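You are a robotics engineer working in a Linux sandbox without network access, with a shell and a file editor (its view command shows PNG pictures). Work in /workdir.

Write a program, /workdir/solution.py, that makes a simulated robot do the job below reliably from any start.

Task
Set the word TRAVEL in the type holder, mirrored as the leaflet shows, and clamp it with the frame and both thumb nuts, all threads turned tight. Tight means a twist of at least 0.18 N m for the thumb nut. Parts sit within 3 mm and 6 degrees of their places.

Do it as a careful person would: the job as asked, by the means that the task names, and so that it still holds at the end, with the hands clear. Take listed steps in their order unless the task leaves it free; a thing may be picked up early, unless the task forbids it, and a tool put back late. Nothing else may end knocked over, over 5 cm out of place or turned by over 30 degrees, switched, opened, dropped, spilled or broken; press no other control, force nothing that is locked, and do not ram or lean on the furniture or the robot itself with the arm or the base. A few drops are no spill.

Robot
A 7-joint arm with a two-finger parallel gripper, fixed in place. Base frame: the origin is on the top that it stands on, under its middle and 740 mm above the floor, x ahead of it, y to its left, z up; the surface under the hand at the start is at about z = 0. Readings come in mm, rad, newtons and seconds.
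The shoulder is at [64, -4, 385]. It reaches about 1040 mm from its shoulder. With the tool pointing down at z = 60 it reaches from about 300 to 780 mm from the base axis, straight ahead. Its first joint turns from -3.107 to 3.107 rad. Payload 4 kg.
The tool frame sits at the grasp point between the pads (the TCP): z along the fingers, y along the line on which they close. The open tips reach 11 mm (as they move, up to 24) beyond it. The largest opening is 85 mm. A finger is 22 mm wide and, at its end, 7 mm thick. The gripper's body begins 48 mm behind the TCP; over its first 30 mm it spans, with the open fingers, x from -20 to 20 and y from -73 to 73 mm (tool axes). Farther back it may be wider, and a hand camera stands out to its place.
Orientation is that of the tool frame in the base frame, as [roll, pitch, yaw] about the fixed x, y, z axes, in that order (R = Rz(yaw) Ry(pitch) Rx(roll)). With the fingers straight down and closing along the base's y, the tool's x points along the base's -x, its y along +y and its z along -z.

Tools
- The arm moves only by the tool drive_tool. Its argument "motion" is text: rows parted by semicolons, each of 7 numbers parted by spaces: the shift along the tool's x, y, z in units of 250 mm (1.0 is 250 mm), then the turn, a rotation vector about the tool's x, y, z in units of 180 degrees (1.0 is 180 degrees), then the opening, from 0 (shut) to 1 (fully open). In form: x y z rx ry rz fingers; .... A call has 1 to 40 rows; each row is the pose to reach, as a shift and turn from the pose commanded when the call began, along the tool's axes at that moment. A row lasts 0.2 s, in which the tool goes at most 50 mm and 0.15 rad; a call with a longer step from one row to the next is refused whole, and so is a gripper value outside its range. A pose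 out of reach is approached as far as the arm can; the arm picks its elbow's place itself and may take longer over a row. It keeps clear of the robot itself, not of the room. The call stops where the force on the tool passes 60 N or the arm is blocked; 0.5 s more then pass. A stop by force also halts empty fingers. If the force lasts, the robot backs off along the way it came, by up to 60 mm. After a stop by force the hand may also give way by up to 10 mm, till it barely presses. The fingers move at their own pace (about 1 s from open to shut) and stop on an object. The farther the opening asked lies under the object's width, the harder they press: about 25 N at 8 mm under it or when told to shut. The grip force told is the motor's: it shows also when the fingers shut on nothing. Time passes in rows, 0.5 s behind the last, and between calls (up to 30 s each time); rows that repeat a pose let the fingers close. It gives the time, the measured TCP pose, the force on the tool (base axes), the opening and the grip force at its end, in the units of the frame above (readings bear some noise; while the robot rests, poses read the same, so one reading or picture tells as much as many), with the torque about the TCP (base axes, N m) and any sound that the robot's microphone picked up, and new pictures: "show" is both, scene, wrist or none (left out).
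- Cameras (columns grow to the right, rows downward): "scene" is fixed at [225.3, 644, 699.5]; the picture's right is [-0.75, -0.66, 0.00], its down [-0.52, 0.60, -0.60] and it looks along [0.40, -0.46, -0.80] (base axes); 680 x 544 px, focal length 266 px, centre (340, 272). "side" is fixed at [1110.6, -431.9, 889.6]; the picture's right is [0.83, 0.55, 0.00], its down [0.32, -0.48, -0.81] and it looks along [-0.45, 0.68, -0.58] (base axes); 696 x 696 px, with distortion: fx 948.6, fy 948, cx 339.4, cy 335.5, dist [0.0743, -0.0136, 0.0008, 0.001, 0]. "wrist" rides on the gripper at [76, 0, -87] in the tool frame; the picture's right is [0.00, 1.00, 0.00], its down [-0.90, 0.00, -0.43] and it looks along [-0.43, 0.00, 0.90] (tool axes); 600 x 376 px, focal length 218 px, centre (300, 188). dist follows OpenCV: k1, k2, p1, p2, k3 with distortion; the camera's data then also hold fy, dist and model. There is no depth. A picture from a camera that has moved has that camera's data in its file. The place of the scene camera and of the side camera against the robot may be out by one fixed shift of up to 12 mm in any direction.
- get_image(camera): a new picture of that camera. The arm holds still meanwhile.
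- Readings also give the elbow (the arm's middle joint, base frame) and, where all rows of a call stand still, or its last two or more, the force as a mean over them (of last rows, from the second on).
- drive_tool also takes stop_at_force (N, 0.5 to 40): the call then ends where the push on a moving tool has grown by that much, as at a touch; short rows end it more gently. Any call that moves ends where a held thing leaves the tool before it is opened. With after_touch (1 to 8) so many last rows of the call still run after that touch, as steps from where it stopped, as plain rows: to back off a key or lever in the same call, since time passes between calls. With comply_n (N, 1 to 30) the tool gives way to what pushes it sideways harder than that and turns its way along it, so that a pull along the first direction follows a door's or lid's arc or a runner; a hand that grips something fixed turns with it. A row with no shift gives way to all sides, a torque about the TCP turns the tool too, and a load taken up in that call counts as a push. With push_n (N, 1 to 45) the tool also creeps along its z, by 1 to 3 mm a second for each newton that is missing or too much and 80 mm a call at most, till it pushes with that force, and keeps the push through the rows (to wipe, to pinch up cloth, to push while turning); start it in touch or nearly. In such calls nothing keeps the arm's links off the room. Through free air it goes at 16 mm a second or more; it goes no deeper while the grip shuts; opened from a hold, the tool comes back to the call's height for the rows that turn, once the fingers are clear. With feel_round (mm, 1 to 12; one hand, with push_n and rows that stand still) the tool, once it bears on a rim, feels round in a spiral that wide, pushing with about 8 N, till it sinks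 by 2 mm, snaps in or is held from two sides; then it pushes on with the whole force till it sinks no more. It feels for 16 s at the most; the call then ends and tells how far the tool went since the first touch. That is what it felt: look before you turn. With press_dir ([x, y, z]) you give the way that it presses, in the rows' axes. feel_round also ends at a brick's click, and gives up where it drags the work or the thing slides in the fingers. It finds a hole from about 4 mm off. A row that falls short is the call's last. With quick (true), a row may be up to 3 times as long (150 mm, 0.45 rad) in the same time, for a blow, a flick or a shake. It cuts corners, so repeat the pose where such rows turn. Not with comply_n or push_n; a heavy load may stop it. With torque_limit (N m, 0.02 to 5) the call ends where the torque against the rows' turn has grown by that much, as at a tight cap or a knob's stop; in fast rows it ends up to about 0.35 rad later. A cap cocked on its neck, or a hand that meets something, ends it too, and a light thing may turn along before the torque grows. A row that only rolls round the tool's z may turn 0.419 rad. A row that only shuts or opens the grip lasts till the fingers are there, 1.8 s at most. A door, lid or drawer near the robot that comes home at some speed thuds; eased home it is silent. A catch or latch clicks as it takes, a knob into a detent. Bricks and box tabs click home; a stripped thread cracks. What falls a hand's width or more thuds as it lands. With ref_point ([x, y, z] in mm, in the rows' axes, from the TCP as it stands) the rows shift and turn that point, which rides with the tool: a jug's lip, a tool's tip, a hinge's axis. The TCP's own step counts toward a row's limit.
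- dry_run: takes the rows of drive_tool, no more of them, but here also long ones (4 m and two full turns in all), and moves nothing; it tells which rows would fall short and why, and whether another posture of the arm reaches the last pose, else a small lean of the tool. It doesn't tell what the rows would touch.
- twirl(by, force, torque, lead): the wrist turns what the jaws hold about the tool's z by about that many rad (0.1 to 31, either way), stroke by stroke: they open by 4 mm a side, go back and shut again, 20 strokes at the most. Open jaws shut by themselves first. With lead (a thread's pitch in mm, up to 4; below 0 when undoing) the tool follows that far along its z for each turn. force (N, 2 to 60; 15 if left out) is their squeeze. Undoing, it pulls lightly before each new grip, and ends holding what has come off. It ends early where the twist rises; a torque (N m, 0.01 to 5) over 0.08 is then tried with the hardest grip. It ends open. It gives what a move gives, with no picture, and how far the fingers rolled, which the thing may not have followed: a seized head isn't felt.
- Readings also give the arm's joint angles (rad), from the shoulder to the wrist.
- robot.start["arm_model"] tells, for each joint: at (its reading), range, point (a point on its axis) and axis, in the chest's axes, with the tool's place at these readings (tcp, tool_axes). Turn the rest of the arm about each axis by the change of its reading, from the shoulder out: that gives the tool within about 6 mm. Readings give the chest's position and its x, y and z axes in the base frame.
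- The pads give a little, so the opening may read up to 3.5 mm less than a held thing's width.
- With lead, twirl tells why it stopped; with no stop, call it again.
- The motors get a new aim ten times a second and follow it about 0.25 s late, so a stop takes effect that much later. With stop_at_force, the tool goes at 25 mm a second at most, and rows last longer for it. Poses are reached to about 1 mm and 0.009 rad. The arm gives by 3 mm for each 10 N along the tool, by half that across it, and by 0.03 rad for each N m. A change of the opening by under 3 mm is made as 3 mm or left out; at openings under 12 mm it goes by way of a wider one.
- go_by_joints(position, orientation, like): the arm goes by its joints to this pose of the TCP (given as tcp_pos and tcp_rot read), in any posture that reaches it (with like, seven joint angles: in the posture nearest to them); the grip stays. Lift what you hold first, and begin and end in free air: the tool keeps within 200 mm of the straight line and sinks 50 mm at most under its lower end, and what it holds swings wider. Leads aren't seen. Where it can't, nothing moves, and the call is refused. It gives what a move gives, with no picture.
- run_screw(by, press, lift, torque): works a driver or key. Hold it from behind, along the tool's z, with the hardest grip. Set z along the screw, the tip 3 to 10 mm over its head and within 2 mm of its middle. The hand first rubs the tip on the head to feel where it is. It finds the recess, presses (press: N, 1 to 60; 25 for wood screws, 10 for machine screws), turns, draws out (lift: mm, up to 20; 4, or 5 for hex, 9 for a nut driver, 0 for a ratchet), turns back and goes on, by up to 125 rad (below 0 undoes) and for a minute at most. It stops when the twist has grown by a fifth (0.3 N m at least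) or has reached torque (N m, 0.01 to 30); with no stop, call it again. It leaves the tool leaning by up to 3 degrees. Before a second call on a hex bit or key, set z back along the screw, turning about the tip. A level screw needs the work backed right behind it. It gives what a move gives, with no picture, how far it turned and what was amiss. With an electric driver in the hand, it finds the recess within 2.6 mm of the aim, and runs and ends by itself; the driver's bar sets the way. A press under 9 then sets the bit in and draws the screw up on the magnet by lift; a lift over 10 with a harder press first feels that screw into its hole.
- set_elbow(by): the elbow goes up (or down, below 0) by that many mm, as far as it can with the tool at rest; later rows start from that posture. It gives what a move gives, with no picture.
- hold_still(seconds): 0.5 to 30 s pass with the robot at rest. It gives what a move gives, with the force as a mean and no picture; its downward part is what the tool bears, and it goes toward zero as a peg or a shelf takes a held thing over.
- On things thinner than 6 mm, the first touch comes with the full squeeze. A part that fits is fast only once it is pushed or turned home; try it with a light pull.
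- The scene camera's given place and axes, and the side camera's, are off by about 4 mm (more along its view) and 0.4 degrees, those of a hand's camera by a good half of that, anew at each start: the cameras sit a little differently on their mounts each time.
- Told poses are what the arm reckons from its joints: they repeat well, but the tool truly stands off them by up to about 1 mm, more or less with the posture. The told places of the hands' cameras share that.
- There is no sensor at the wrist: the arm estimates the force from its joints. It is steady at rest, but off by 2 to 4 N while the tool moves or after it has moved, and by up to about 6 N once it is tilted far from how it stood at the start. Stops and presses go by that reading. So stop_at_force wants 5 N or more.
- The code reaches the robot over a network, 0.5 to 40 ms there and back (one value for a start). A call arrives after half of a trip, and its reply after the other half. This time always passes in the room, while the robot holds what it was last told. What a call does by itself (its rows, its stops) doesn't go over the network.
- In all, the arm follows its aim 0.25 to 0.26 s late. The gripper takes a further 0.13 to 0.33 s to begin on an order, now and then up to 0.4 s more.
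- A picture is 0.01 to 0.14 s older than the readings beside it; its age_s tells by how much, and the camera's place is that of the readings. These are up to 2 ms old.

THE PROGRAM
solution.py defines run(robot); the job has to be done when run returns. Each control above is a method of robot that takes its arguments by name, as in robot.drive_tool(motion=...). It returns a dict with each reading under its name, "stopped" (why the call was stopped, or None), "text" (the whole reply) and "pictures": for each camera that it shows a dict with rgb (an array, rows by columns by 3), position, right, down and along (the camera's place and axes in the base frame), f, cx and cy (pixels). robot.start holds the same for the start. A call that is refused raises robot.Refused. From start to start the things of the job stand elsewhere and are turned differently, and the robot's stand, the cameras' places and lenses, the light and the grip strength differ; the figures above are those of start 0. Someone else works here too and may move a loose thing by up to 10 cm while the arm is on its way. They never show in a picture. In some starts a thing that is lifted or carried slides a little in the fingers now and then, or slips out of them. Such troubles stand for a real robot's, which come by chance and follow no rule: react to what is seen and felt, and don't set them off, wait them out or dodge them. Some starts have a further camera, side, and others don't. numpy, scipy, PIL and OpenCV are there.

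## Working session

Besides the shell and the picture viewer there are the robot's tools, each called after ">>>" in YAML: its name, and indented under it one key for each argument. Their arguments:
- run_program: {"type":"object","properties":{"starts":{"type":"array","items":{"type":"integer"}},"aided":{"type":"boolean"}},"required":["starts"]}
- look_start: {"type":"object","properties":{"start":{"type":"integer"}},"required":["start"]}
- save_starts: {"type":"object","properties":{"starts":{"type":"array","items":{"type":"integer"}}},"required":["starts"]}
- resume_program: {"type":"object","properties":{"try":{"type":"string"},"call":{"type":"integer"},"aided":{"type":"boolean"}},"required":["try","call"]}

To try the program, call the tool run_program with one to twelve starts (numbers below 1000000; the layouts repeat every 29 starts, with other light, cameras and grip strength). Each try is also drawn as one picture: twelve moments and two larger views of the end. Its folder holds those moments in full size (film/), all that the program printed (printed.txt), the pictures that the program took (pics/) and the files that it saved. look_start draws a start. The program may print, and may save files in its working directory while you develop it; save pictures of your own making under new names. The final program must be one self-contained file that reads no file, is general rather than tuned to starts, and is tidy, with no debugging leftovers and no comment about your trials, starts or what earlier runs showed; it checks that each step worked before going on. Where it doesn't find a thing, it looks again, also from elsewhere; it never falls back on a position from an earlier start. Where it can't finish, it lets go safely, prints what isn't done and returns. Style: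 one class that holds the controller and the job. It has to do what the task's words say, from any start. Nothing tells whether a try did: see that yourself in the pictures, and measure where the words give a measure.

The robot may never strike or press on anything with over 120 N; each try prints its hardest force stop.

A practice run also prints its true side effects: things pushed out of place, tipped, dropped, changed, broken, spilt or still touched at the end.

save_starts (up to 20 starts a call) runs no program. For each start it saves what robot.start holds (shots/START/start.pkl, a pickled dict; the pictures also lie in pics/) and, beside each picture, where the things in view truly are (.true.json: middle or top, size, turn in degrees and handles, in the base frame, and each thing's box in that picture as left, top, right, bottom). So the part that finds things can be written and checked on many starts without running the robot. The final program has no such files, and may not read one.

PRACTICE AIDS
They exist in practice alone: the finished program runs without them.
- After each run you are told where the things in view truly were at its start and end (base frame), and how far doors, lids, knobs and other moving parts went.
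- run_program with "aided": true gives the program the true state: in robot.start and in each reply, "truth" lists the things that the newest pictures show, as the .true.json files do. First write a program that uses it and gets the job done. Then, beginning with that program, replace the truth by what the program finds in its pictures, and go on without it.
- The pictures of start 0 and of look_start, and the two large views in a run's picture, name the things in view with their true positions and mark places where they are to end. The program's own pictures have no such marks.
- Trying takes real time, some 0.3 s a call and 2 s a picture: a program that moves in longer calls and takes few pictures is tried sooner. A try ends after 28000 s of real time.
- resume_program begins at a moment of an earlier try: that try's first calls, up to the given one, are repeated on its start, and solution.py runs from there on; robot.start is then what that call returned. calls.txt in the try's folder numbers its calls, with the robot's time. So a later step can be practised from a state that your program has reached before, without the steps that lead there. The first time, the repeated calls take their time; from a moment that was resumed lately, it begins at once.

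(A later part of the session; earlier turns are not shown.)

```bash
cd /workdir; cat dev/p7_job.py
```

```text
# ---------------------------------------------------------------- the job

NUT_TORQUE, NUT_PITCH = 0.35, 1.0
MOST_TRIES = 8

# In the holder's axes. What stands beyond the work area isn't looked at, so a fence keeps the hand off it.
WORK_AREA = box((-540, 440), (-260, 340), 99)
INNER_AREA = box((-540, 250), (-150, 340), 999)
FENCE = np.vstack([outline(*[rectangle((-600, 560), (-420, 480), z) for z in spread(10, 110, 25)], step=25)[:, :3],
                   grid([-680], spread(-420, 480, 25), spread(110, 280, 25))])
STRETCHES = ([(x, (-190, 20), 290, 150) for x in (200, 20, -170, -360)]
             + [(-350, (0, 220), 330, 60), (-60, (-20, 140), 330, 150), (200, (-20, 140), 330, 100)])


class Typesetter:
    """The controller and the job. A step that goes wrong raises RuntimeError and is tried afresh."""

    def __init__(self, robot):
        self.robot = robot
        self.reply = robot.start
        self.aim = self.tool
        self.opening = min(self.reply["gripper_width"], WIDE_OPEN)
        self.open_view = make_view(robot.start["pictures"]["wrist"], self.tool, WIDE_OPEN)
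        self.mount = np.zeros(6)
        self.holder = self.leaflet = self.wood = None
        self.loose, self.held = [], None
        self.row, self.frame, self.nuts, self.tight = [], None, {}, set()
        self.missed = []
        self.surveys = 0

    # ------------------------------------------------------------ moving

    @property
    def tool(self):
        pose = shift(*self.reply["tcp_pos"])
        pose[:3, :3] = Rotation.from_euler("xyz", self.reply["tcp_rot"]).as_matrix()
        return pose

    @property
    def stance(self):
        return stance_of(self.aim)

    @property
    def joints(self):
        return np.degrees(self.reply["joint angles"])

    @property
    def height(self):
        """Of the lowest point of the hand and what it holds."""
        return lowest(self.aim, self.held.width if self.held else self.opening, self.held)

    def lost_hold(self):
        return self.held is not None and self.reply["gripper_width"] < self.held.width - 5

    def take_reply(self, reply, aim, touch_wanted=False):
        """Note how a move toward the aim ended. Returns whether it was stopped."""
        self.reply, stopped = reply, reply["stopped"]
        self.aim = self.tool if stopped or np.linalg.norm((self.tool - aim)[:3, 3]) > 10 else aim
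        if self.lost_hold():
            raise RuntimeError(f"the {self.held.kind} has left the fingers")
        if stopped and not touch_wanted:
            raise RuntimeError(f"the arm was {stopped}")
        return bool(stopped)

    def drive(self, poses, **options):
        """One row for each of the tool's poses. Returns whether a touch ended the call."""
        rows = [[*step[:3, 3] / 250, *rotation_of(step) / 180, self.opening / WIDE_OPEN]
                for step in inverse(self.aim) @ poses]
        motion = "; ".join(" ".join(f"{value:.5f}" for value in row) for row in rows)
        return self.take_reply(self.robot.drive_tool(motion=motion, **options), poses[-1], bool(options))

    def swing(self, pose, joints):
        """Go to the pose by the joints, which end near these angles; if that is refused, the same way by rows."""
        angles = Rotation.from_matrix(pose[:3, :3]).as_euler("xyz")
        try:
            self.take_reply(self.robot.go_by_joints(position=pose[:3, 3].tolist(), orientation=angles.tolist(),
                                                    like=np.radians(joints).tolist()), pose)
        except self.robot.Refused:
            self.follow(sweep(self.joints, joints))
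        if np.linalg.norm((self.tool - pose)[:3, 3]) > 20:
            raise RuntimeError("the arm fell short of its aim")

    def follow(self, poses, **options):
        """Pass through the tool's poses, a few at a call. Returns whether a touch ended the way."""
        calls = [poses[first:first + 24] for first in range(0, len(poses), 24)]
        return any(self.drive(rows + rows[-1:], **options) for rows in calls)

    def move(self, goal):
        """Go straight to a stance nearby, through free air."""
        for limit in (1.2, 1.2, 4.0):
            self.follow(straight(self.stance, goal, 15 if self.held else 25))
            if abs(change(stance_of(self.tool), goal)).max() < limit:
                error = inverse(self.aim) @ self.tool
                self.aim = self.aim @ nudge(0.3 * np.r_[error[:3, 3], rotation_of(error)])
                return
            self.aim = self.tool
        raise RuntimeError("the arm fell short of its aim")

    def rise(self, height):
        if height > 0:
            self.move(raised(self.stance, height))

    def rise_to(self, height):
        """Lift the hand's lowest point to that height, or as near to it as the arm reaches."""
        lifts = np.arange(height - self.height, 0, -10)
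        self.rise(next((lift for lift in lifts if reachable(raised(self.stance, lift), 0)), 0))

    def feel(self, way, force=6.0, step=1.5):
        """Creep along the way (x, y, z) till something is touched. Returns how much of the way is left."""
        goal = self.stance + [*way, 0, 0]
        self.follow(straight(self.stance, goal, step), stop_at_force=force)
        return (goal[:3] - self.tool[:3, 3]) @ way / np.linalg.norm(way)

    def lower_to(self, z, **options):
        return self.feel([0, 0, min(z - self.stance[2], -0.1)], **options)

    def fingers(self, opening):
        if abs(opening - self.opening) > 0.5:
            self.opening = opening
            self.drive([self.aim] * 3)
        return self.reply["gripper_width"]

    def obstacles(self, without=None):
        """Points all over the known things."""
        parts = [*self.loose, *self.row, *self.nuts.values(), self.frame]
        things = [(self.holder, HOLDER.cloud), (self.holder, FENCE), (self.leaflet, LEAFLET.cloud)]
        things += [(part.pose, shape_of(part.kind).cloud) for part in parts if part and part is not without]
        return np.vstack([ROBOT] + [apply(pose, cloud) for pose, cloud in things if pose is not None])

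    def outlying(self, places):
        """How far these places lie outside the inner part of the work area, toward the table's edges."""
        return box_distance(apply(inverse(self.holder), places), [INNER_AREA]).clip(0)

    def route(self, goal):
        """A way to the goal, or None. A held part is kept well over the table, if that can be done."""
        ends = np.array([self.stance[:3], goal[:3]])

        def over_table(place):
            leeway = self.outlying(ends) - 0.3 * np.linalg.norm((ends - place)[:, :2], axis=1)
            return self.outlying([place])[0] < 10 + max(0, *leeway)

        plan = partial(plan_route, self.stance, self.joints, goal, self.held.width if self.held else self.opening,
                       self.obstacles(), self.held, 300 if self.leaflet is None else 35)
        return self.held and plan(over_table) or plan()

    def travel(self, goal, route=None):
        """Go to the stance, over and around the things on the table."""
        route = route or self.route(goal)
        if route is None:
            raise RuntimeError("there is no free way for the hand")
        way, end = route
        passes = [joints for a, b in zip([self.joints, *way], way) if abs(b - a).max() > 0.3
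                  for joints in between(a, b, [45] * 6 + [360])]
        for joints in passes[:-1]:
            self.swing(tool_at(joints), joints)
        self.swing(tool_pose(end), way[-1])
        if abs(change(stance_of(self.tool), goal)).max() > 2:
            self.move(goal)

    # ------------------------------------------------------------ taking pictures

    def picture(self):
        picture = self.robot.get_image(camera="wrist")["pictures"]["wrist"]
        view = make_view(picture, self.tool, self.reply["gripper_width"])
        view.camera = view.told @ nudge(self.mount)
        return view

    def view_from(self, eyes, points):
        """A picture that shows the points, from the cheapest of the eyes (cost, place) that can be reached."""
        seat = inverse(self.open_view.tool) @ self.open_view.told
        free = self.open_view.free.astype(np.float32)
        cloud, here = self.obstacles(), self.stance
        if self.leaflet is not None:
            eyes = [eye for eye in eyes if not behind_leaflet(self.leaflet, eye[1], [points.mean(0)])[0]]
        turns = grid(here[3] + np.arange(-180, 180, 15), [here[4], 0, -10, 10, -20, 20, 30, 40])
        twists = wrap(turns[:, 0] - heading(points.mean(0) - SHOULDER))
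        turn_costs = 0.02 * abs(twists - self.joints[6]) + 0.05 * abs(turns[:, 1] - here[4]) + 0.15 * abs(turns[:, 1])
        blocked = 0
        for index in np.argsort(np.add.outer([cost for cost, _ in eyes], turn_costs), axis=None):
            eye, (yaw, lean) = eyes[index // len(turns)][1], turns[index % len(turns)]
            stance = np.r_[eye - apply(tool_pose([0, 0, 0, yaw, lean]), seat[:3, 3]), yaw, lean]
            tool = tool_pose(stance)
            if (sample(free, project(self.open_view, points, tool @ seat)).min() < 0.99 or not reachable(stance, 8)
                    or lowest(tool, WIDE_OPEN) < 50 or clearance(tool, WIDE_OPEN, cloud) < 15):
                continue
            route = self.route(stance)
            if route:
                self.travel(stance, route)
                self.fingers(WIDE_OPEN)
                return self.picture()
            blocked += 1
            if blocked > 3:
                break
        return None

    def view_near(self, eye, points, leeway=(0, 45, 90, 150)):
        """A picture of the points from the eye, or from as near to it as can be."""
        eyes = [(0.08 * size + 0.12 * rise, eye + offset + [0, 0, rise])
                for size in leeway for offset in ring(size, 0, 8 if size else 1) for rise in (0, 40, 100)]
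        return self.view_from(eyes, points)

    def stereo(self, points, height):
        """Two pictures of the points: from that high above them, and from a little aside."""
        middle = points.mean(0)
        first = self.view_near(middle + [(25, 0, -25)[self.surveys % 3], 0, height], points)
        if first:
            places = first.camera[:3, 3] + ring(0.4 * height, 0, 12)
            eyes = [(0.03 * np.linalg.norm((place - middle)[:2]) + 0.1 * rise, place + [0, 0, rise])
                    for place in places for rise in (0, 40)]
            second = self.view_from(eyes, points)
            if second:
                return [first, second]
        raise RuntimeError("the camera can't get a look at a part")

    def overlook(self, stretches, aside=0.0):
        """Pictures from above of stretches of the table, each as x, two ys, height and half width."""
        views = [self.view_near(apply(self.holder, [x + aside, np.mean(ys), height]),
                                apply(self.holder, grid([x - width, x + width], ys, [0])))
                 for x, ys, height, width in stretches]
        return [view for view in views if view]

    # ------------------------------------------------------------ finding the holder

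    def locate_holder(self):
        """Sweep the table from above till the holder shows."""
        self.rise(360 - self.stance[2])
        self.fingers(WIDE_OPEN)
        here = heading(wrist_of(self.stance))
        for out, bearing in product((500, 380), sorted(range(-80, 81, 40), key=lambda bearing: abs(bearing - here))):
            self.travel(np.r_[(SHOULDER + apply(turn(z=bearing), [out, 0, 0]))[:2], 360, bearing, 12])
            pose, score = find_holder(self.picture())
            if score > 0.65:
                self.holder = pose
                return
        raise RuntimeError("the type holder is nowhere to be seen")

    def locate_leaflet(self):
        """The leaflet is the one tall thing near the holder: the hand stays high till it is found."""
        views = []
        for x in (0, -220, 120, -100):
            views += self.overlook([(x, (-20, 190), 450, 45)])
            pose, score = find_leaflet(views, self.holder) if len(views) > 1 else (None, 0.0)
            if score > 0.15:
                self.leaflet = fit_edges(views, pose, LEAFLET, (4, 3, 2))[0]
                return views
        raise RuntimeError("the leaflet is nowhere to be seen")

    def calibrate(self, high_views):
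        """Measure the holder and the camera's seat on the hand together, from all sides."""
        views = []
        for x, twist, z in ((-90, -120, 115), (90, -45, 115), (-40, 0, 200), (-90, 45, 115), (60, 120, 115)):
            middle = apply(self.holder, [x, 0, z])
            yaw = heading(middle - SHOULDER) + twist
            stance = np.r_[middle - apply(turn(z=yaw), [20, 0, 0]), yaw, 0]
            if reachable(stance, 4) and clearance(tool_pose(stance), WIDE_OPEN, self.obstacles()) > 15:
                self.travel(stance)
                views.append(self.picture())
        for start in [self.holder] + [find_holder(view)[0] for view in views[2:3]]:
            for view in views:
                view.camera = view.told
            holder, mount, share = fit_edges(views, start, HOLDER, (12, 8, 4, 2, 2, 2), mount=np.zeros(6))
            if len(views) >= 3 and share > 0.45:
                break
        else:
            raise RuntimeError("the holder's edges don't fit")
        self.holder, self.mount = holder, mount
        for view in high_views:
            view.camera = view.told @ nudge(mount)
        self.leaflet = fit_edges(high_views, self.leaflet, LEAFLET, (4, 3, 2))[0]
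        table = apply(holder, grid(spread(-350, 200, 10), spread(-150, 100, 10), [0]))
        colours = [sample(view.colour, project(view, table[in_sight(view, table)])) for view in views + high_views]
        self.wood = np.median(np.vstack(colours), 0)

    def prepare(self):
        self.locate_holder()
        self.calibrate(self.locate_leaflet())

    # ------------------------------------------------------------ finding the parts

    def surface(self, points):
        """The height of the table, or of the holder and the frame on it, at these points."""
        local = apply(inverse(self.holder), points)[:, :2]
        boxes = HOLDER.boxes + ([corners + [0, 0, BAR_TOP] for corners in FRAME.boxes] if self.frame else [])
        return np.max([high[2] * ((local >= low[:2]) & (local <= high[:2])).all(1) for low, high in boxes], 0)

    def levels_at(self, place):
        """The heights on which a thing near this place may rest."""
        levels = set(self.surface(place + ring(10, 0, 8)))
        levels |= {floor for top, floor in ((0, BOARD_TOP), (SLOT_TOP, SLOT_FLOOR)) if top in levels}
        return sorted(levels)

    def lump_at(self, place, kind="spot", sure=1.0):
        return SimpleNamespace(kind=kind, pose=shift(*place[:2], self.surface([place])[0]), sure=sure)

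    def spots_in(self, views, middle, size):
        """Small brass things in a square of the table, each with how sure it is."""
        side = spread(-size, size, 3.0)
< truncated lines 300-483 >
...2 - extra) / 4 + 3 * again + strain(stance) / 100

    def pick(self, part, stance, width, opening):
        """Take the part with the hand at this stance, which counts as a miss until the part is held."""
        self.missed.append(stance)
        self.fingers(opening)
        self.travel(raised(stance, 32))
        if self.lower_to(stance[2], force=8, step=3) > 1.8 or not width - 3 < self.fingers(0) < opening - 3:
            self.fingers(opening)
            raise RuntimeError(f"the fingers didn't get hold of the {part.kind}")
        self.missed.pop()
        self.forget(part)
        self.held = part
        part.width, part.taken = width, stance
        part.grip = inverse(tool_pose(stance)) @ part.pose
        part.grip[::2, 3] = (inverse(self.tool) @ part.pose)[::2, 3]
        self.rise(45)

    def release(self):
        part, self.held = self.held, None
        part.pose = self.tool @ part.grip
        self.fingers(max(part.width, self.reply["gripper_width"]) + 8)
        self.rise(30)
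        return part

    def set_down(self, stance):
        """Put the held part on the table, with the hand near this stance."""
        self.travel(raised(stance, 34))
        if self.lower_to(stance[2] - 4) > 17:
            raise RuntimeError(f"something is in the way of the {self.held.kind}")
        part = self.release()
        self.loose.append(self.lump_at(centre_of(part)) if part.kind == "sort" else part)

    def bare_places(self, part):
        """Stretch by stretch: points of the table, and how much bare table lies around each."""
        xs, ys = spread(-450, 330, 3), spread(-230, 130, 3)
        points = apply(self.holder, grid(xs, ys, [0]))
        nearest = np.clip(apply(inverse(self.holder), centre_of(part))[0] - 80, -350, 0)
        for x in (nearest, -350, -120, 60):
            views = [view for aside in (-50, 50) for view in self.overlook([(x, (-190, 20), 300, 150)], aside)]
            plain = map_table(views, [plain_wood(view, self.wood) for view in views], points, self.leaflet)
            bare = np.pad((np.nan_to_num(plain) > 0.6).reshape(len(xs), -1), 1).astype(np.uint8)
            yield points, 3 * cv2.distanceTransform(bare, cv2.DIST_L2, 5)[1:-1, 1:-1].ravel()

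    def shift_part(self, part, seat):
        """Set the part down, upright if it can be, where the hand can take it from straight above."""
        def handy(moved):
            """Whether the next grip on the part will bring it on: a quarter turn, or the way to its seat."""
            if upright(moved):
                return part.kind == "sort" or self.setting_plan(moved, seat, cloud)
            return moved.turned or any(strain(stance_of(moved.pose @ grip)) < 60 for grip in turning[:12])

        cloud, grips, ways = self.obstacles(part), [], carrying_grips(part)
        turning = [inverse(part.pose) @ tool_pose(stance) for _, stance, _, angle in ways if angle]
        for cost, stance, width, angle in ways:
            access = self.access(stance, max(width, span_of(part, stance)), cloud) if len(grips) < 40 else None
            if access:
                grips.append((cost + access[1], stance, width, access[0], angle))
        if not grips:
            raise RuntimeError(f"the hand can't get at the {part.kind}")
        grips.sort(key=lambda grip: grip[0])
        for points, room in self.bare_places(part):
            tree = cKDTree(points[:, :2])
            out = np.linalg.norm(points[:, :2] - SHOULDER[:2], axis=1)
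            places = points[(room > 32) & (out > 380) & (out < 660)][::23]
            costs = np.linalg.norm(places - centre_of(part), axis=1) + 30 * self.outlying(places)
            places = places[np.argsort(costs)][:120]
            for (_, stance, width, opening, angle), place in product(grips[:12], places):
                moved = SimpleNamespace(kind=part.kind, grip=inverse(tool_pose(stance)) @ part.pose, turned=angle)
                for yaw in stance[3] + np.array(sorted(range(-180, 180, 15), key=abs)):
                    goal = np.array([0, 0, 0, yaw, stance[4] + angle], float)
                    body = apply(tool_pose(goal) @ moved.grip, shape_of(part.kind).cloud)
                    goal[:3] = place - [*body.mean(0)[:2], body[:, 2].min()]
                    moved.pose = tool_pose(goal) @ moved.grip
                    if (reachable(goal, 10) and reachable(raised(goal, 45), 10)
                            and room[tree.query((body[::7] + goal[:3])[:, :2])[1]].min() > 14
                            and clearance(tool_pose(goal), opening, cloud, moved) > 15 and handy(moved)):
                        self.pick(part, stance, width, opening)
                        return self.set_down(goal)
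        raise RuntimeError(f"there is no bare place for the {part.kind}")

    def setting_plan(self, part, seat, cloud):
        """The best stance, width and opening for taking the part so that it can be put on the seat, or None."""
        plans = []
        for cost, stance, width in setting_grips(part):
            there = stance_of(seat @ inverse(part.pose) @ tool_pose(stance))
            access = self.access(stance, width, cloud) if part.kind == "nut" or reachable(there, 4) else None
            if access:
                cost += access[1] + (0 if part.kind == "nut" else strain(there) / 80)
                plans.append((cost, stance, width, access[0]))
        return min(plans, key=lambda plan: plan[0])[1:] if plans else None

    def fetch(self, kind, seat):
        """Take a part of this kind so that the hand can put it on the seat."""
        for _ in range(MOST_TRIES):
            part = self.find(kind)
            plan = part.kind == kind and upright(part) and self.setting_plan(part, seat, self.obstacles(part))
            if plan:
                return self.pick(part, *plan)
            self.shift_part(part, seat)
        raise RuntimeError(f"the {kind} can't be taken from above")

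    def measure_held(self, resting_at=None):
        """See where the part sits between the fingers.

        A small part's slide along the line of sight doesn't show, unless the part rests at a known height.
        """
        part, view = self.held, self.picture()
        view.free[3:-60, 3:-3] = True
        pose = view.tool @ part.grip
        if resting_at is not None:
            pose[2, 3] = resting_at
        if part.kind in GLYPHS:
            pose, score = max((fit_glyph([view], pose @ shift(x), part.kind, (0, 1)) for x in (0, -3, 3, -6, 6)),
                              key=lambda fit: fit[1])
        else:
            free = (0, 1, 2, 4) if part.kind == "frame" else (0, 1)
            pose, _, score = fit_edges([view], pose, shape_of(part.kind), (10, 6, 4, 3, 2, 2), free)
        if score < 0.5:
            raise RuntimeError(f"the {part.kind} sits badly in the fingers")
        grip = inverse(view.tool) @ pose
        slide = (grip - part.grip)[:3, 3] * [1, 0, 1]
        if part.kind != "frame" and resting_at is None:
            sight = (inverse(view.tool) @ view.camera - grip)[:3, 3] * [1, 0, 1]
            slide -= sight * (slide @ sight) / (sight @ sight)
        grip[:3, 3] = part.grip[:3, 3] + slide
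        part.grip = grip

    def stance_for(self, pose):
        """The stance that brings the held part to this pose."""
        return stance_of(pose @ inverse(self.held.grip))

    def held_in_holder(self):
        return apply(inverse(self.holder), (self.tool @ self.held.grip)[:3, 3])

    # ------------------------------------------------------------ the steps

    def close_up(self):
        """Slide the held sort along the slot till it bears on the row."""
        for _ in range(2):
            way = seat_x(len(self.row)) + 6 - self.held_in_holder()[0]
            if self.feel(self.holder[:3, 0] * max(way, 1), force=5, step=0.6) < 8.5:
                break

    def set_sort(self):
        letter = WORD[len(self.row)]
        x = apply(inverse(self.holder), self.row[-1].pose[:3, 3])[0] - 16 if self.row else seat_x(0)
        entry = self.holder @ shift(x - 5.5, 0, SLOT_TOP)
        self.fetch(letter, entry)
        self.travel(self.stance_for(entry @ shift(z=18)))
        for aside in (0, 1.2, -1.2, 2.2, -2.2):
            self.measure_held()
            above = self.stance_for(entry @ shift(0, aside, 18))
            self.move(above)
            if letter == WORD[-1]:
                # The last gap is barely wider than the sort: find it from the top of the slot's end wall.
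                self.lower_to(above[2] - 23)
                self.rise(2)
                self.close_up()
            self.lower_to(SLOT_TOP + 1.5 + finger_tip(20), force=7)
            if self.held_in_holder()[2] < SLOT_TOP - 3.5:
                if letter != WORD[-1]:
                    self.close_up()
                self.row.append(self.release())
                return
            self.rise(above[2] - self.stance[2])
        raise RuntimeError(f"the {letter} doesn't go into the slot")

    def lay_frame(self):
        seat = self.holder @ shift(z=BAR_TOP)
        self.fetch("frame", seat)
        seat = min((seat, seat @ turn(z=180)), key=lambda pose: strain(self.stance_for(pose)))
        self.travel(self.stance_for(seat @ shift(z=36)))
        for offset in [(0, 0, 0), *ring(1.2, 0, 4), *ring(2.4, 0, 6)]:
            self.measure_held()
            home = self.stance_for(seat @ shift(*offset))
            self.move(raised(home, 18))
            if self.lower_to(home[2] - 3, force=8) < 5.5:
                self.frame = self.release()
                return
            self.rise(home[2] + 18 - self.stance[2])
        raise RuntimeError("the frame doesn't go down over the studs")

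    def start_nut(self, side):
        """Set a nut on the stud and turn it on till it holds against a light pull."""
        stud = self.holder @ shift(side * STUD_X, 0, STUD_TOP)
        outward = heading(stud[:3, 3] - SHOULDER)

        def over_stud(twist, height):
            stance = np.array([0, 0, 0, outward + twist, 0.0])
            stance[:3] = stud[:3, 3] + [0, 0, height] - apply(tool_pose(stance), self.held.grip[:3, 3])
            return stance

        self.fetch("nut", stud)
        self.travel(over_stud(140, 20))
        self.measure_held()
        for tries in range(6):
            self.move(over_stud(140, 7))
            self.feel([0, 0, -15], force=5, step=1)
            self.measure_held(resting_at=STUD_TOP - 0.3)
            if apart(self.tool @ self.held.grip, stud) < 1.6 + 0.3 * tries:
                self.follow([tool_pose(over_stud(140 - angle, -1.5 - NUT_PITCH * angle / 360))
                             for angle in range(7, 281, 7)])
                if self.feel([0, 0, 9], force=9, step=0.7) > 4:
                    self.nuts[side] = self.release()
                    return
                self.rise(20)
                self.travel(over_stud(140, 20))
            else:
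                self.rise(4)
        raise RuntimeError("the nut's thread doesn't catch")

    def twirl_nut(self, side):
        """One spell of strokes on the nut, begun with the arm unwound. Returns how firmly it held, from 0 to 2."""
        place = apply(self.holder, [side * STUD_X, 0, NUT_SEAT + 6 + finger_tip(26)])
        stance = np.r_[place, heading(place - SHOULDER), 0]
        self.fingers(38)
        self.travel(raised(stance, 25))
        if self.lower_to(stance[2], force=8, step=3) > 2.5:
            raise RuntimeError("the fingers can't get down around the nut")
        self.reply = reply = self.robot.twirl(by=25, force=15, torque=NUT_TORQUE, lead=NUT_PITCH)
        self.aim, self.opening = self.tool, reply["gripper_width"]
        self.fingers(max(self.opening, 38))
        self.rise(30)
        if "hold nothing" in reply["text"]:
            del self.nuts[side]
            raise RuntimeError("the nut isn't on its stud")
        if "rose to the torque" in reply["text"] or "turns too hard" in reply["text"]:
            return 2
        # On a seated nut the fingers may slip before the torque is reached; the strokes then stay short.
        return int(not reply["stopped"] and reply["fingers rolled"] < 2 * reply["strokes"])

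    def tighten_nut(self, side):
        """Run the nut down and twist it tight, then try it again."""
        firmness = 0
        for _ in range(8):
            held = self.twirl_nut(side)
            firmness = firmness + held if held else 0
            if firmness >= 3:
                return self.tight.add(side)
        raise RuntimeError("the nut doesn't come tight")

    def recover(self):
        """After a mishap: note where a lost part may lie, put a held one back, and lift the hand."""
        if self.lost_hold():
            part, self.held = self.held, None
            part.pose = self.tool @ part.grip
            place = centre_of(part)
            part.pose = level(*place[:2], 0, heading(part.pose[:3, 0]))
            self.loose.append(part if part.kind == "frame" else self.lump_at(place))
        if self.held:
            self.rise(20)
            self.set_down(self.held.taken)
        self.rise_to(80)

    def withdraw(self):
        """Let go of what may still be held, on whatever is below, and take the hand clear."""
        if self.held and not self.lost_hold():
            self.feel([0, 0, -self.height - 5])
            self.release()
        self.held = None
        self.rise_to(150)

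    def undone(self):
        """What is still to do, in order: each as its name and its step."""
        steps = [("find the holder", self.prepare)] if self.wood is None else []
        steps += [(f"set the {letter}", self.set_sort) for letter in WORD[len(self.row):]]
        if not self.frame:
            steps.append(("lay the frame on", self.lay_frame))
        for side, name in ((1, "first"), (-1, "second")):
            if side not in self.nuts:
                steps.append((f"start the {name} nut", partial(self.start_nut, side)))
            if side not in self.tight:
                steps.append((f"tighten the {name} nut", partial(self.tighten_nut, side)))
        return steps

    def attempt(self, name, step):
        try:
            step()
        except (RuntimeError, self.robot.Refused) as trouble:
            print(f"Trouble with the step '{name}': {trouble}.")
            return False
        return True

    def work(self):
        tries = Counter()
        while self.undone():
            name, step = self.undone()[0]
            tries[name] += 1
            if tries[name] > MOST_TRIES:
                break
            if not any(self.attempt(*way) for way in [(name, step)] + [("recover", self.recover)] * 3) and self.held:
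                break
            if step != self.prepare:
                self.attempt("check the holder", self.check_holder)
        self.attempt("withdraw", self.withdraw)
        left = [name for name, _ in self.undone()]
        print(f"Not done: {', '.join(left)}." if left else "The word is set and clamped.")


def run(robot):
    Typesetter(robot).work()
```

```bash
cd /workdir; sed -n 296,490p dev/p7_job.py
```

```text
    def spots_in(self, views, middle, size):
        """Small brass things in a square of the table, each with how sure it is."""
        side = spread(-size, size, 3.0)
        points = grid(side, side, [0]) + [middle[0], middle[1], 0]
        brass = map_table(views, [brassiness(view.colour, self.wood) for view in views],
                          points + np.outer(self.surface(points) + 12, [0, 0, 1]), self.leaflet)
        plain = map_table(views, [plain_wood(view, self.wood) for view in views], points, self.leaflet)
        brass, plain = (np.nan_to_num(values).reshape(len(side), -1) for values in (brass, plain))
        blob = cv2.GaussianBlur(brass, (0, 0), 2) - cv2.GaussianBlur(brass, (0, 0), 7)
        sure = blob * (0.1 + cv2.GaussianBlur(plain, (0, 0), 9))
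        peaks = np.flatnonzero((blob == cv2.dilate(blob, np.ones((11, 11)))) & (blob > 0.2))
        peaks = peaks[box_distance(apply(inverse(self.holder), points[peaks]), [WORK_AREA]) < 0]
        spots = [self.lump_at(points[index], sure=sure.flat[index]) for index in peaks]
        fixed = [*self.row, *self.nuts.values()]
        return [spot for spot in spots if all(gap_to(part, centre_of(spot)) > 14 for part in fixed)]

    def survey(self, afresh):
        """Look over the whole work area, each time from other places, and note the brass things and the frame.

        Unless it is done afresh, a part that still lies in its place keeps the kind that was read.
        """
        views = self.overlook(STRETCHES, (0, 45, -45)[self.surveys % 3])
        self.surveys += 1
        known = [] if afresh else [part for part in self.loose if part.kind not in ("spot", "frame", "other")]
        self.loose = [next((part for part in known if gap_to(part, centre_of(spot)) < 10), spot)
                      for spot in self.spots_in(views, apply(self.holder, WORK_AREA.mean(0)), 560)]
        if not self.frame:
            frame, score = max((find_frame(view, self.wood) for view in views), key=lambda found: found[1])
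            if score > 0.5:
                self.loose.append(SimpleNamespace(kind="frame", pose=frame))

    def recognise(self, views, place):
        """The kind and pose of the upright sort or flat nut at this place, or None."""
        levels = self.levels_at(place)
        kind, pose, score = read_sort(views, place, levels)
        if score < 0.8:
            fits = [fit_edges(views, shift(*place[:2], z), NUT, (10, 6, 3, 2, 2), (0, 1, 2)) for z in levels]
            kind, (pose, _, share) = "nut", max(fits, key=lambda fit: fit[2])
            if share + outline_fit(views, pose, NUT, [*place[:2], pose[2, 3] + 10], self.wood).clip(0.5) < 1.2:
                return None
        rest = min(levels, key=lambda z: abs(z - pose[2, 3]))
        if abs(rest - pose[2, 3]) > 2.8:
            return kind, pose
        pose[2, 3] = rest
        fit = fit_edges(views, pose, NUT, (2,), (0, 1)) if kind == "nut" else fit_glyph(views, pose, kind, (0, 1, 5))
        return kind, fit[0]

    def recognise_fallen(self, views, place):
        """Look at a thing from all sides: the kind and pose if it is a fallen sort or nut, or None."""
        rest = self.levels_at(place)[-1] - 4
        if fit_fallen(views, place[:2], rest, self.wood)[2] < 0.5:
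            return None
        middle = np.r_[place[:2], rest + 10]
        more = [self.view_near(middle + offset, middle + ring(25, 0, 6), (0, 30)) for offset in ring(70, 145, 4)]
        kind, pose, score = fit_fallen(views + [view for view in more if view], place[:2], rest, self.wood)
        return (kind, pose) if score > 0.65 else None

    def examine(self, place):
        """Look closely at a place and renew what is known of the brass things there. Returns them, nearest first."""
        top = self.surface(place + ring(25, 0, 8)).max()
        views = self.stereo(np.r_[place[:2], 0] + ring(35, top + 13, 8), 145)
        spots = [spot for spot in self.spots_in(views, place, 90) if gap_to(spot, place) < 48]
        spots.sort(key=lambda spot: gap_to(spot, place))
        self.loose = [part for part in self.loose if part.kind == "frame" or gap_to(part, place) > 36
                      and all(gap_to(part, centre_of(spot)) > 16 for spot in spots)] + spots
        for spot in spots:
            seen = self.recognise(views, centre_of(spot))
            if seen is None and gap_to(spot, place) < 20:
                seen = self.recognise_fallen(views, centre_of(spot)) or ("other", spot.pose)
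            if seen:
                self.loose = [part for part in self.loose if part.kind != seen[0] or part.kind not in GLYPHS]
                spot.kind, spot.pose = seen
        return spots

    def examine_frame(self, frame):
        """Measure the frame afresh near where it was seen last. Returns it in a list, if it is still there."""
        views = self.stereo(apply(frame.pose, grid([-118, 118], [-22, 22], [13])), 220)
        starts = [frame.pose] + [pose for pose, score in (find_frame(view, self.wood) for view in views) if score > 0.5]
        pose, _, share = max((fit_edges(views, start, FRAME, (10, 6, 4, 3, 2, 2), range(6)) for start in starts),
                             key=lambda fit: fit[2])
        if abs(pose[2, 3]) < 3.5 and pose[2, 2] > 0.999:
            pose = fit_edges(views, level(*pose[:2, 3], 0, heading(pose[:3, 0])), FRAME, (2, 2))[0]
        frame.pose = pose
        if share > 0.55:
            return [frame]
        self.forget(frame)
        return []

    def forget(self, part):
        self.loose = [other for other in self.loose if other is not part]

    def look_at(self, part):
        """Returns what is now known to lie where the part was seen last."""
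        try:
            return self.examine_frame(part) if part.kind == "frame" else self.examine(centre_of(part))
        except RuntimeError as trouble:
            print(f"Passing a thing over: {trouble}.")
            self.forget(part)
            self.loose.append(self.lump_at(centre_of(part), "other"))
            return []

    def candidates(self, kind, doubtful):
        """The things that may be a part of this kind, the likeliest group of them."""
        spots = [part for part in self.loose if part.kind == "spot" and kind != "frame"]
        return ([part for part in self.loose if part.kind == kind]
                or [spot for spot in spots if spot.sure > 0.15]
                or [part for part in self.loose if part.kind == "sort" and kind in GLYPHS]
                or sorted(spots, key=lambda spot: -spot.sure)[:doubtful])

    def find(self, kind):
        """A loose part of this kind, freshly measured; for a letter it may be a fallen sort, yet to be read."""
        surveys, fresh = 0, []
        for _ in range(80):
            parts = self.candidates(kind, doubtful=min(surveys, 1))
            for part in fresh:
                if part.kind != "spot" and any(part is other for other in parts):
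                    return part
            if parts:
                fresh = self.look_at(min(parts, key=lambda part: gap_to(part, self.stance)))
            elif surveys < 3:
                self.survey(afresh=surveys > 1)
                surveys += 1
            else:
                break
        raise RuntimeError(f"no {kind} is to be found")

    # ------------------------------------------------------------ checking the work

    def read_row(self, views):
        """The sorts that stand rightly in the slot, from the word's first letter on."""
        row = []
        for index, letter in enumerate(WORD):
            seat = self.holder @ shift(seat_x(index), 0, SLOT_FLOOR)
            pose, score = max((fit_glyph(views, seat @ shift(x), letter) for x in (0, -2.5, -5)), key=lambda fit: fit[1])
            off = inverse(seat) @ pose
            x, y, z = off[:3, 3]
            if score < 0.8 or not -7 < x < 2.5 or abs(y) > 2.5 or abs(z) > 2.5 or abs(heading(off[:3, 0])) > 5:
                break
            pose[2, 3] = SLOT_FLOOR
            row.append(SimpleNamespace(kind=letter, pose=fit_glyph(views, pose, letter, (0, 1, 5))[0]))
        return row

    def frame_sits(self, views):
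        seat, holes = self.holder @ shift(z=BAR_TOP), grid([-STUD_X, STUD_X], [0], [0])
        self.frame.pose, _, share = fit_edges(views, seat, FRAME, (6, 4, 3, 2, 2), range(6))
        return share > 0.4 and abs(apply(inverse(seat) @ self.frame.pose, holes) - holes).max() < 2.5

    def nut_stands_high(self, views, side):
        starts = [self.holder @ shift(side * STUD_X, 0, z) for z in (NUT_SEAT, STUD_TOP)]
        pose, _, share = max((fit_edges(views, start, NUT, (6, 4, 3, 2, 2), (0, 1, 2)) for start in starts),
                             key=lambda fit: fit[2])
        if share > 0.5:
            self.nuts[side].pose = pose
        return share > 0.5 and pose[2, 3] > NUT_SEAT + 2.8

    def check_holder(self):
        """Look at the holder, twice if something seems amiss, and note what is rightly set in it."""
        reach, height = (115, 150) if self.frame else (60, 130)
        for rise in (0, 35):
            views = self.stereo(apply(self.holder, grid([-reach, reach], [-20, 20], [45])), height + rise)
            row = self.row if self.frame else self.read_row(views)
            unseated = self.frame and not self.nuts and not self.frame_sits(views)
            high = {side for side in self.nuts if self.nut_stands_high(views, side)} & self.tight
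            if len(row) >= len(self.row) and not unseated and not high:
                break
        self.loose += self.row[len(row):]
        self.row, self.tight = row, self.tight - high
        if unseated:
            self.loose.append(self.frame)
            self.frame = None
        self.loose = [part for part in self.loose if all(gap_to(part, centre_of(sort)) > 12 for sort in row)
                      or part.kind == "frame"]

    # ------------------------------------------------------------ picking up and setting down

    def access(self, stance, width, cloud):
        """The opening with which the hand gets down to this stance best, and a cost; None if it can't."""
        tool = tool_pose(stance)
        if not (reachable(stance, 2) and reachable(raised(stance, 45), 2) and lowest(tool, width + 10) > 0.5):
            return None
        gaps = {extra: min(descent_clearance(tool, width + extra, cloud), 4) for extra in (6, 12)}
        extra = max(gaps, key=lambda extra: gaps[extra] + extra / 8)
        again = sum(np.linalg.norm((stance - other)[:3]) < 8 and abs(wrap(2 * (stance - other)[3])) < 50
                    for other in self.missed)
        if gaps[extra] < 1 or clearance(tool, width, cloud) < 1 or again > 2:
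            return None
        return width + extra, (4 - gaps[extra]) + (12 - extra) / 4 + 3 * again + strain(stance) / 100

    def pick(self, part, stance, width, opening):
        """Take the part with the hand at this stance, which counts as a miss until the part is held."""
        self.missed.append(stance)
        self.fingers(opening)
        self.travel(raised(stance, 32))
        if self.lower_to(stance[2], force=8, step=3) > 1.8 or not width - 3 < self.fingers(0) < opening - 3:
```

```bash
cd /workdir; cat dev/lib.py; echo -----; cat dev/hooks.py; echo ----; grep -n "start_nut \[-1\]" runs/026_start71/log.txt
```

```text
import sys,glob,os,pickle,time,json; sys.path.insert(0,'/workdir/dev')
from util import sheet,load,loadpic,dataset,DATA
for _f in sorted(glob.glob('/workdir/dev/p[0-9]*.py')): exec(compile(open(_f).read(),_f,'exec'))
def toolpose(tcp,rot):
    T=shift(*tcp); T[:3,:3]=Rotation.from_euler('xyz',rot).as_matrix(); return T
def views_of(run):
    m=dataset(run); V=[]
    for t in m['tags']:
        v=make_view(t['pic'],toolpose(t['tcp'],t['rot']),85); v.tag=t['tag']; v.info=t['info']; V.append(v)
    c=run+'/calib.pkl'
    if os.path.exists(c):
        m['holder'],m['mount']=load(c)
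        for v in V: v.camera=v.told@m['mount']
    return m,V
def logview(r):
    v=make_view(r['pictures']['wrist'],toolpose(r['tcp_pos'],r['tcp_rot']),r['gripper_width']); v.tag=r['tag']; return v
def img(v): return np.ascontiguousarray(v.rgb[:,:,::-1]).astype(np.uint8)
def draw(v,pts,k=2,col=(0,255,0),im=None):
    if im is None: im=cv2.resize(img(v),None,fx=k,fy=k,interpolation=cv2.INTER_CUBIC)
    for q in project(v,pts).reshape(-1,2):
        if abs(q).max()<1e4 and q.min()>0: im[max(0,int(q[1]*k)):int(q[1]*k)+1,max(0,int(q[0]*k)):int(q[0]*k)+1]=col
    return im
def xyy(T): return np.round([*T[:3,3],heading(T[:3,0])],1)
np.set_printoptions(suppress=True,linewidth=200,precision=2)
def wood_of(V,H):
    pts=apply(H,grid(spread(-400,200,10),spread(-150,100,10),[0]))
    return np.median(np.vstack([sample(v.colour,project(v,pts[in_sight(v,pts)])) for v in V if v.tag=='survey']),0)
def true_holder(s):
    import layouts
    T=layouts.things(s); c,hy,_,_=layouts.holder(T); return T,level(c[0],c[1],0,hy)
_AM=pickle.load(open('/workdir/shots/0/start.pkl','rb'))
def fk(q,start=_AM):
    m=start['arm_model']; T=np.eye(4)
    for p,ax,at,a in zip(m['point'],m['axis'],m['at'],q):
        p=np.array(p,float); T=T@shift(*p)@turn(*(np.array(ax)*np.degrees(a-at)))@shift(*-p)
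    E=shift(*m['tcp']); E[:3,:3]=np.array(m['tool_axes']).T
    return shift(*start['chest position'])@T@E
def run_views(run,mount=None):
    """views of a run's wrist pictures (index = pic counter; 0 = start)"""
    V=[]; seat=None
    for f in sorted(glob.glob(run+'/pics/*wrist.png')):
        j=json.load(open(f[:-3]+'json')); j['rgb']=cv2.imread(f)[:,:,::-1]
        told=shift(*j['position']); told[:3,:3]=np.stack([j[n] for n in ('right','down','along')],1)
        if seat is None:
            s=pickle.load(open('/workdir/shots/0/start.pkl','rb')); p=s['pictures']['wrist']
            t0=shift(*p['position']); t0[:3,:3]=np.stack([p[n] for n in ('right','down','along')],1)
            seat=inverse(toolpose(s['tcp_pos'],s['tcp_rot']))@t0
        v=make_view(j,told@inverse(seat),85); v.file=f
        if mount is not None: v.camera=v.told@nudge(mount)
        V.append(v)
    return V
class Views:
    """lazy views of a run's wrist pictures (index = pic counter); .job() gives a saved state"""
    def __init__(s,run):
        s.run='/workdir/runs/'+run; s.files=sorted(glob.glob(s.run+'/pics/*wrist.png'),key=lambda f:int(os.path.basename(f).split('_')[0]))
        s.states=sorted(int(f.split('_')[-1][:-4]) for f in glob.glob(s.run+'/state_*.pkl'))
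        s.st=s.job(); p=_AM['pictures']['wrist']; t0=shift(*p['position']); t0[:3,:3]=np.stack([p[n] for n in ('right','down','along')],1)
        s.seat=inverse(toolpose(_AM['tcp_pos'],_AM['tcp_rot']))@t0
    def job(s,call=None):
        J=Typesetter.__new__(Typesetter); J.__dict__.update(pickle.load(open(f"{s.run}/state_{s.states[-1] if call is None else call}.pkl",'rb'))); return J
    def __getitem__(s,i):
        f=s.files[i]; j=json.load(open(f[:-3]+'json')); j['rgb']=cv2.imread(f)[:,:,::-1]
        told=shift(*j['position']); told[:3,:3]=np.stack([j[n] for n in ('right','down','along')],1)
        v=make_view(j,told@inverse(s.seat),85); v.camera=v.told@nudge(s.st.mount); return v
-----


# ================= dev hooks (not part of the final program)
import os, pickle, time, traceback, functools
np.set_printoptions(suppress=True, linewidth=200, precision=2)
LOG = open("log.txt", "w"); HELD = []; STATE = dict(n=0, pics=0, truth={})
def log(*a):
    print(*a, file=LOG, flush=True)
def brief(x, self=None):
    if isinstance(x, SimpleNamespace) and hasattr(x, "kind"):
        p = x.pose if self is None or self.holder is None else inverse(self.holder) @ x.pose
        return f"<{x.kind} {p[:3,3].round(1).tolist()} {heading(p[:3,0]):.1f}{'' if upright(x) else ' fallen'}>"
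    if isinstance(x, SimpleNamespace): return "<view>"
    if isinstance(x, (list, tuple)): return "[" + ", ".join(brief(y, self) for y in x) + "]"
    if isinstance(x, np.ndarray): return str(np.round(x, 1).tolist()) if x.size < 7 else f"<{x.shape}>"
    if isinstance(x, (float, np.floating)): return f"{x:.2f}"
    return str(x)
DEPTH = [0]
def trace(name, after=None):
    f = getattr(Typesetter, name)
    @functools.wraps(f)
    def g(self, *a, **k):
        pre = "  " * DEPTH[0]; log(f"{pre}{name} {brief(a, self)} t={self.reply['t']:.0f} call={STATE['n']} pic={STATE['pics']}"); DEPTH[0] += 1
        try:
            r = f(self, *a, **k)
        except Exception as e:
            log(f"{pre}!! {name}: {e}"); raise
        finally:
            DEPTH[0] -= 1
        if r is not None or after: log(f"{pre}-> {brief(r, self)} {after(self) if after else ''}")
        return r
    setattr(Typesetter, name, g)
def here(s):
    T = inverse(s.holder) @ s.tool
    return f"tcp(H) {T[:3,3].round(1).tolist()} F(H) {(np.array(s.reply['wrist_force']) @ s.holder[:3,:3]).round(1).tolist()} w {s.reply['gripper_width']} {(s.reply['stopped'] or '')[:40]}"
def held(s):
    g = s.held.grip; t = STATE['truth']; out = f"grip {g[:3,3].round(2).tolist()} pitch {np.degrees(np.arcsin(g[0,2])):.1f}"
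    c = apply(s.tool @ g, [0, 0, {'nut': 7, 'frame': 13}.get(s.held.kind, 11.5)])
    for x in t:
        if np.linalg.norm(np.array(x['centre']) - c) < 9: out += f" truth-est(tool) {((np.array(x['centre']) - c) @ s.tool[:3,:3]).round(1).tolist()} tilt {x['tilt']}"
    return out
for n in "locate_holder locate_leaflet examine examine_frame find pick shift_part set_down fetch set_sort lay_frame start_nut tighten_nut recover recognise_fallen".split(): trace(n)
trace("calibrate", lambda s: f"{stance_of(s.holder)[:3].round(1)} {heading(s.holder[:3,0]):.2f} mount {s.mount} wood {s.wood}")
trace("survey", lambda s: " ".join(brief(p, s) + (f"{p.sure:.2f}" if p.kind == 'spot' else '') for p in s.loose))
trace("check_holder", lambda s: f"row {brief(s.row, s)} frame {brief(s.frame, s)} nuts {brief(list(s.nuts.values()), s)} tight {s.tight}")
trace("feel", here); trace("release", here); trace("measure_held", held)
_pic = Typesetter.picture
def picture(self):
    v = _pic(self)
    if self.held: HELD.append(dict(pic=STATE['pics'], kind=self.held.kind, tool=v.tool, camera=v.camera, grip=self.held.grip.copy(), w=v.opening, truth=STATE['truth'])); pickle.dump(HELD, open("held.pkl", "wb"))
    return v
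Typesetter.picture = picture
class Spy:
    def __init__(s, r): s.r = r; s.start = r.start; s.Refused = r.Refused
    def __getattr__(s, n):
        def f(**k):
            try: r = getattr(s.r, n)(**k)
            except s.Refused as e:
                log('      REFUSED', n, e, JOB[0].joints.round(), np.degrees(k.get('like', [])).round(), np.round(k.get('position', []))); raise
            STATE['n'] += 1
            if n == 'go_by_joints' and abs(np.degrees(r['joint angles']) - np.degrees(k['like'])).max() > 15: log('      POSTURE', np.degrees(r['joint angles']).round(), np.degrees(k['like']).round())
            if n == 'get_image':
                STATE['pics'] += 1; t = r.get('truth') or []; STATE['truth'] = t['things'] if isinstance(t, dict) else t
            if n == 'twirl': log('      twirl', r['tcp_pos'], np.degrees(r['joint angles']).round(), r['gripper_width'], r.get('fingers rolled'), r.get('strokes'), '|', r['stopped'], '|', [l for l in r['text'].split('\n') if not l.startswith(('t:', 'tcp', 'wrist_f', 'moment', 'gripper', 'joint', 'elbow', 'chest', 'truth'))])
            elif r.get('stopped') and 'as much as was asked' not in r['stopped']: log('      STOP', r['stopped'], r.get('gripper_width'))
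            if 'elbow' in r and JOB and JOB[0].leaflet is not None:
                T = shift(*r['tcp_pos']); T[:3, :3] = Rotation.from_euler('xyz', r['tcp_rot']).as_matrix()
                w = apply(T, [0, 0, -WRIST_TO_TCP]); e = np.array(r['elbow'])
                pts = np.vstack([np.linspace(SHOULDER, e, 12), np.linspace(e, w, 12)])
                d = cKDTree(apply(JOB[0].leaflet, LEAFLET.cloud)).query(pts)[0].min()
                STATE['arm'] = min(STATE.get('arm', 999), d)
                if d < 80: log(f'      ARM-LEAFLET {d:.0f}')
            return r
        return f
JOB = []
_attempt = Typesetter.attempt
def attempt(self, name, step):
    if name not in ("check the holder", "recover", "withdraw"):
        pickle.dump({k: v for k, v in self.__dict__.items() if k not in ("robot", "reply", "open_view")}, open(f"state_{STATE['n']}.pkl", "wb"))
    return _attempt(self, name, step)
Typesetter.attempt = attempt
def run(robot):
    t0 = time.process_time()
    if robot.start['t'] > 0:
        robot.start.setdefault("pictures", {}); 
        if "wrist" not in robot.start["pictures"]: robot.start["pictures"]["wrist"] = robot.get_image(camera="wrist")["pictures"]["wrist"]
    job = Typesetter(Spy(robot)); JOB.append(job)
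    if robot.start['t'] > 0:
        path = open('/workdir/dev/resume.txt').read().strip(); job.__dict__.update(pickle.load(open(path, 'rb'))); STATE['n'] = int(path.split('_')[-1][:-4])
    if os.path.exists('/workdir/dev/inject.py'): exec(open('/workdir/dev/inject.py').read(), globals())
    try:
        job.work()
    except Exception:
        log(traceback.format_exc()); print(traceback.format_exc()[-600:])
    print(f"cpu {time.process_time() - t0:.0f} t {job.reply['t']:.0f} calls {STATE['n']} pics {STATE['pics']} arm {STATE.get('arm', 0):.0f}")
----
217:start_nut [-1] t=759 call=304 pic=80
237:start_nut [-1] t=799 call=326 pic=86
250:start_nut [-1] t=813 call=334 pic=90
263:start_nut [-1] t=824 call=345 pic=94
296:start_nut [-1] t=926 call=396 pic=103
320:start_nut [-1] t=984 call=426 pic=109
344:start_nut [-1] t=1040 call=455 pic=115
368:start_nut [-1] t=1098 call=484 pic=121
```

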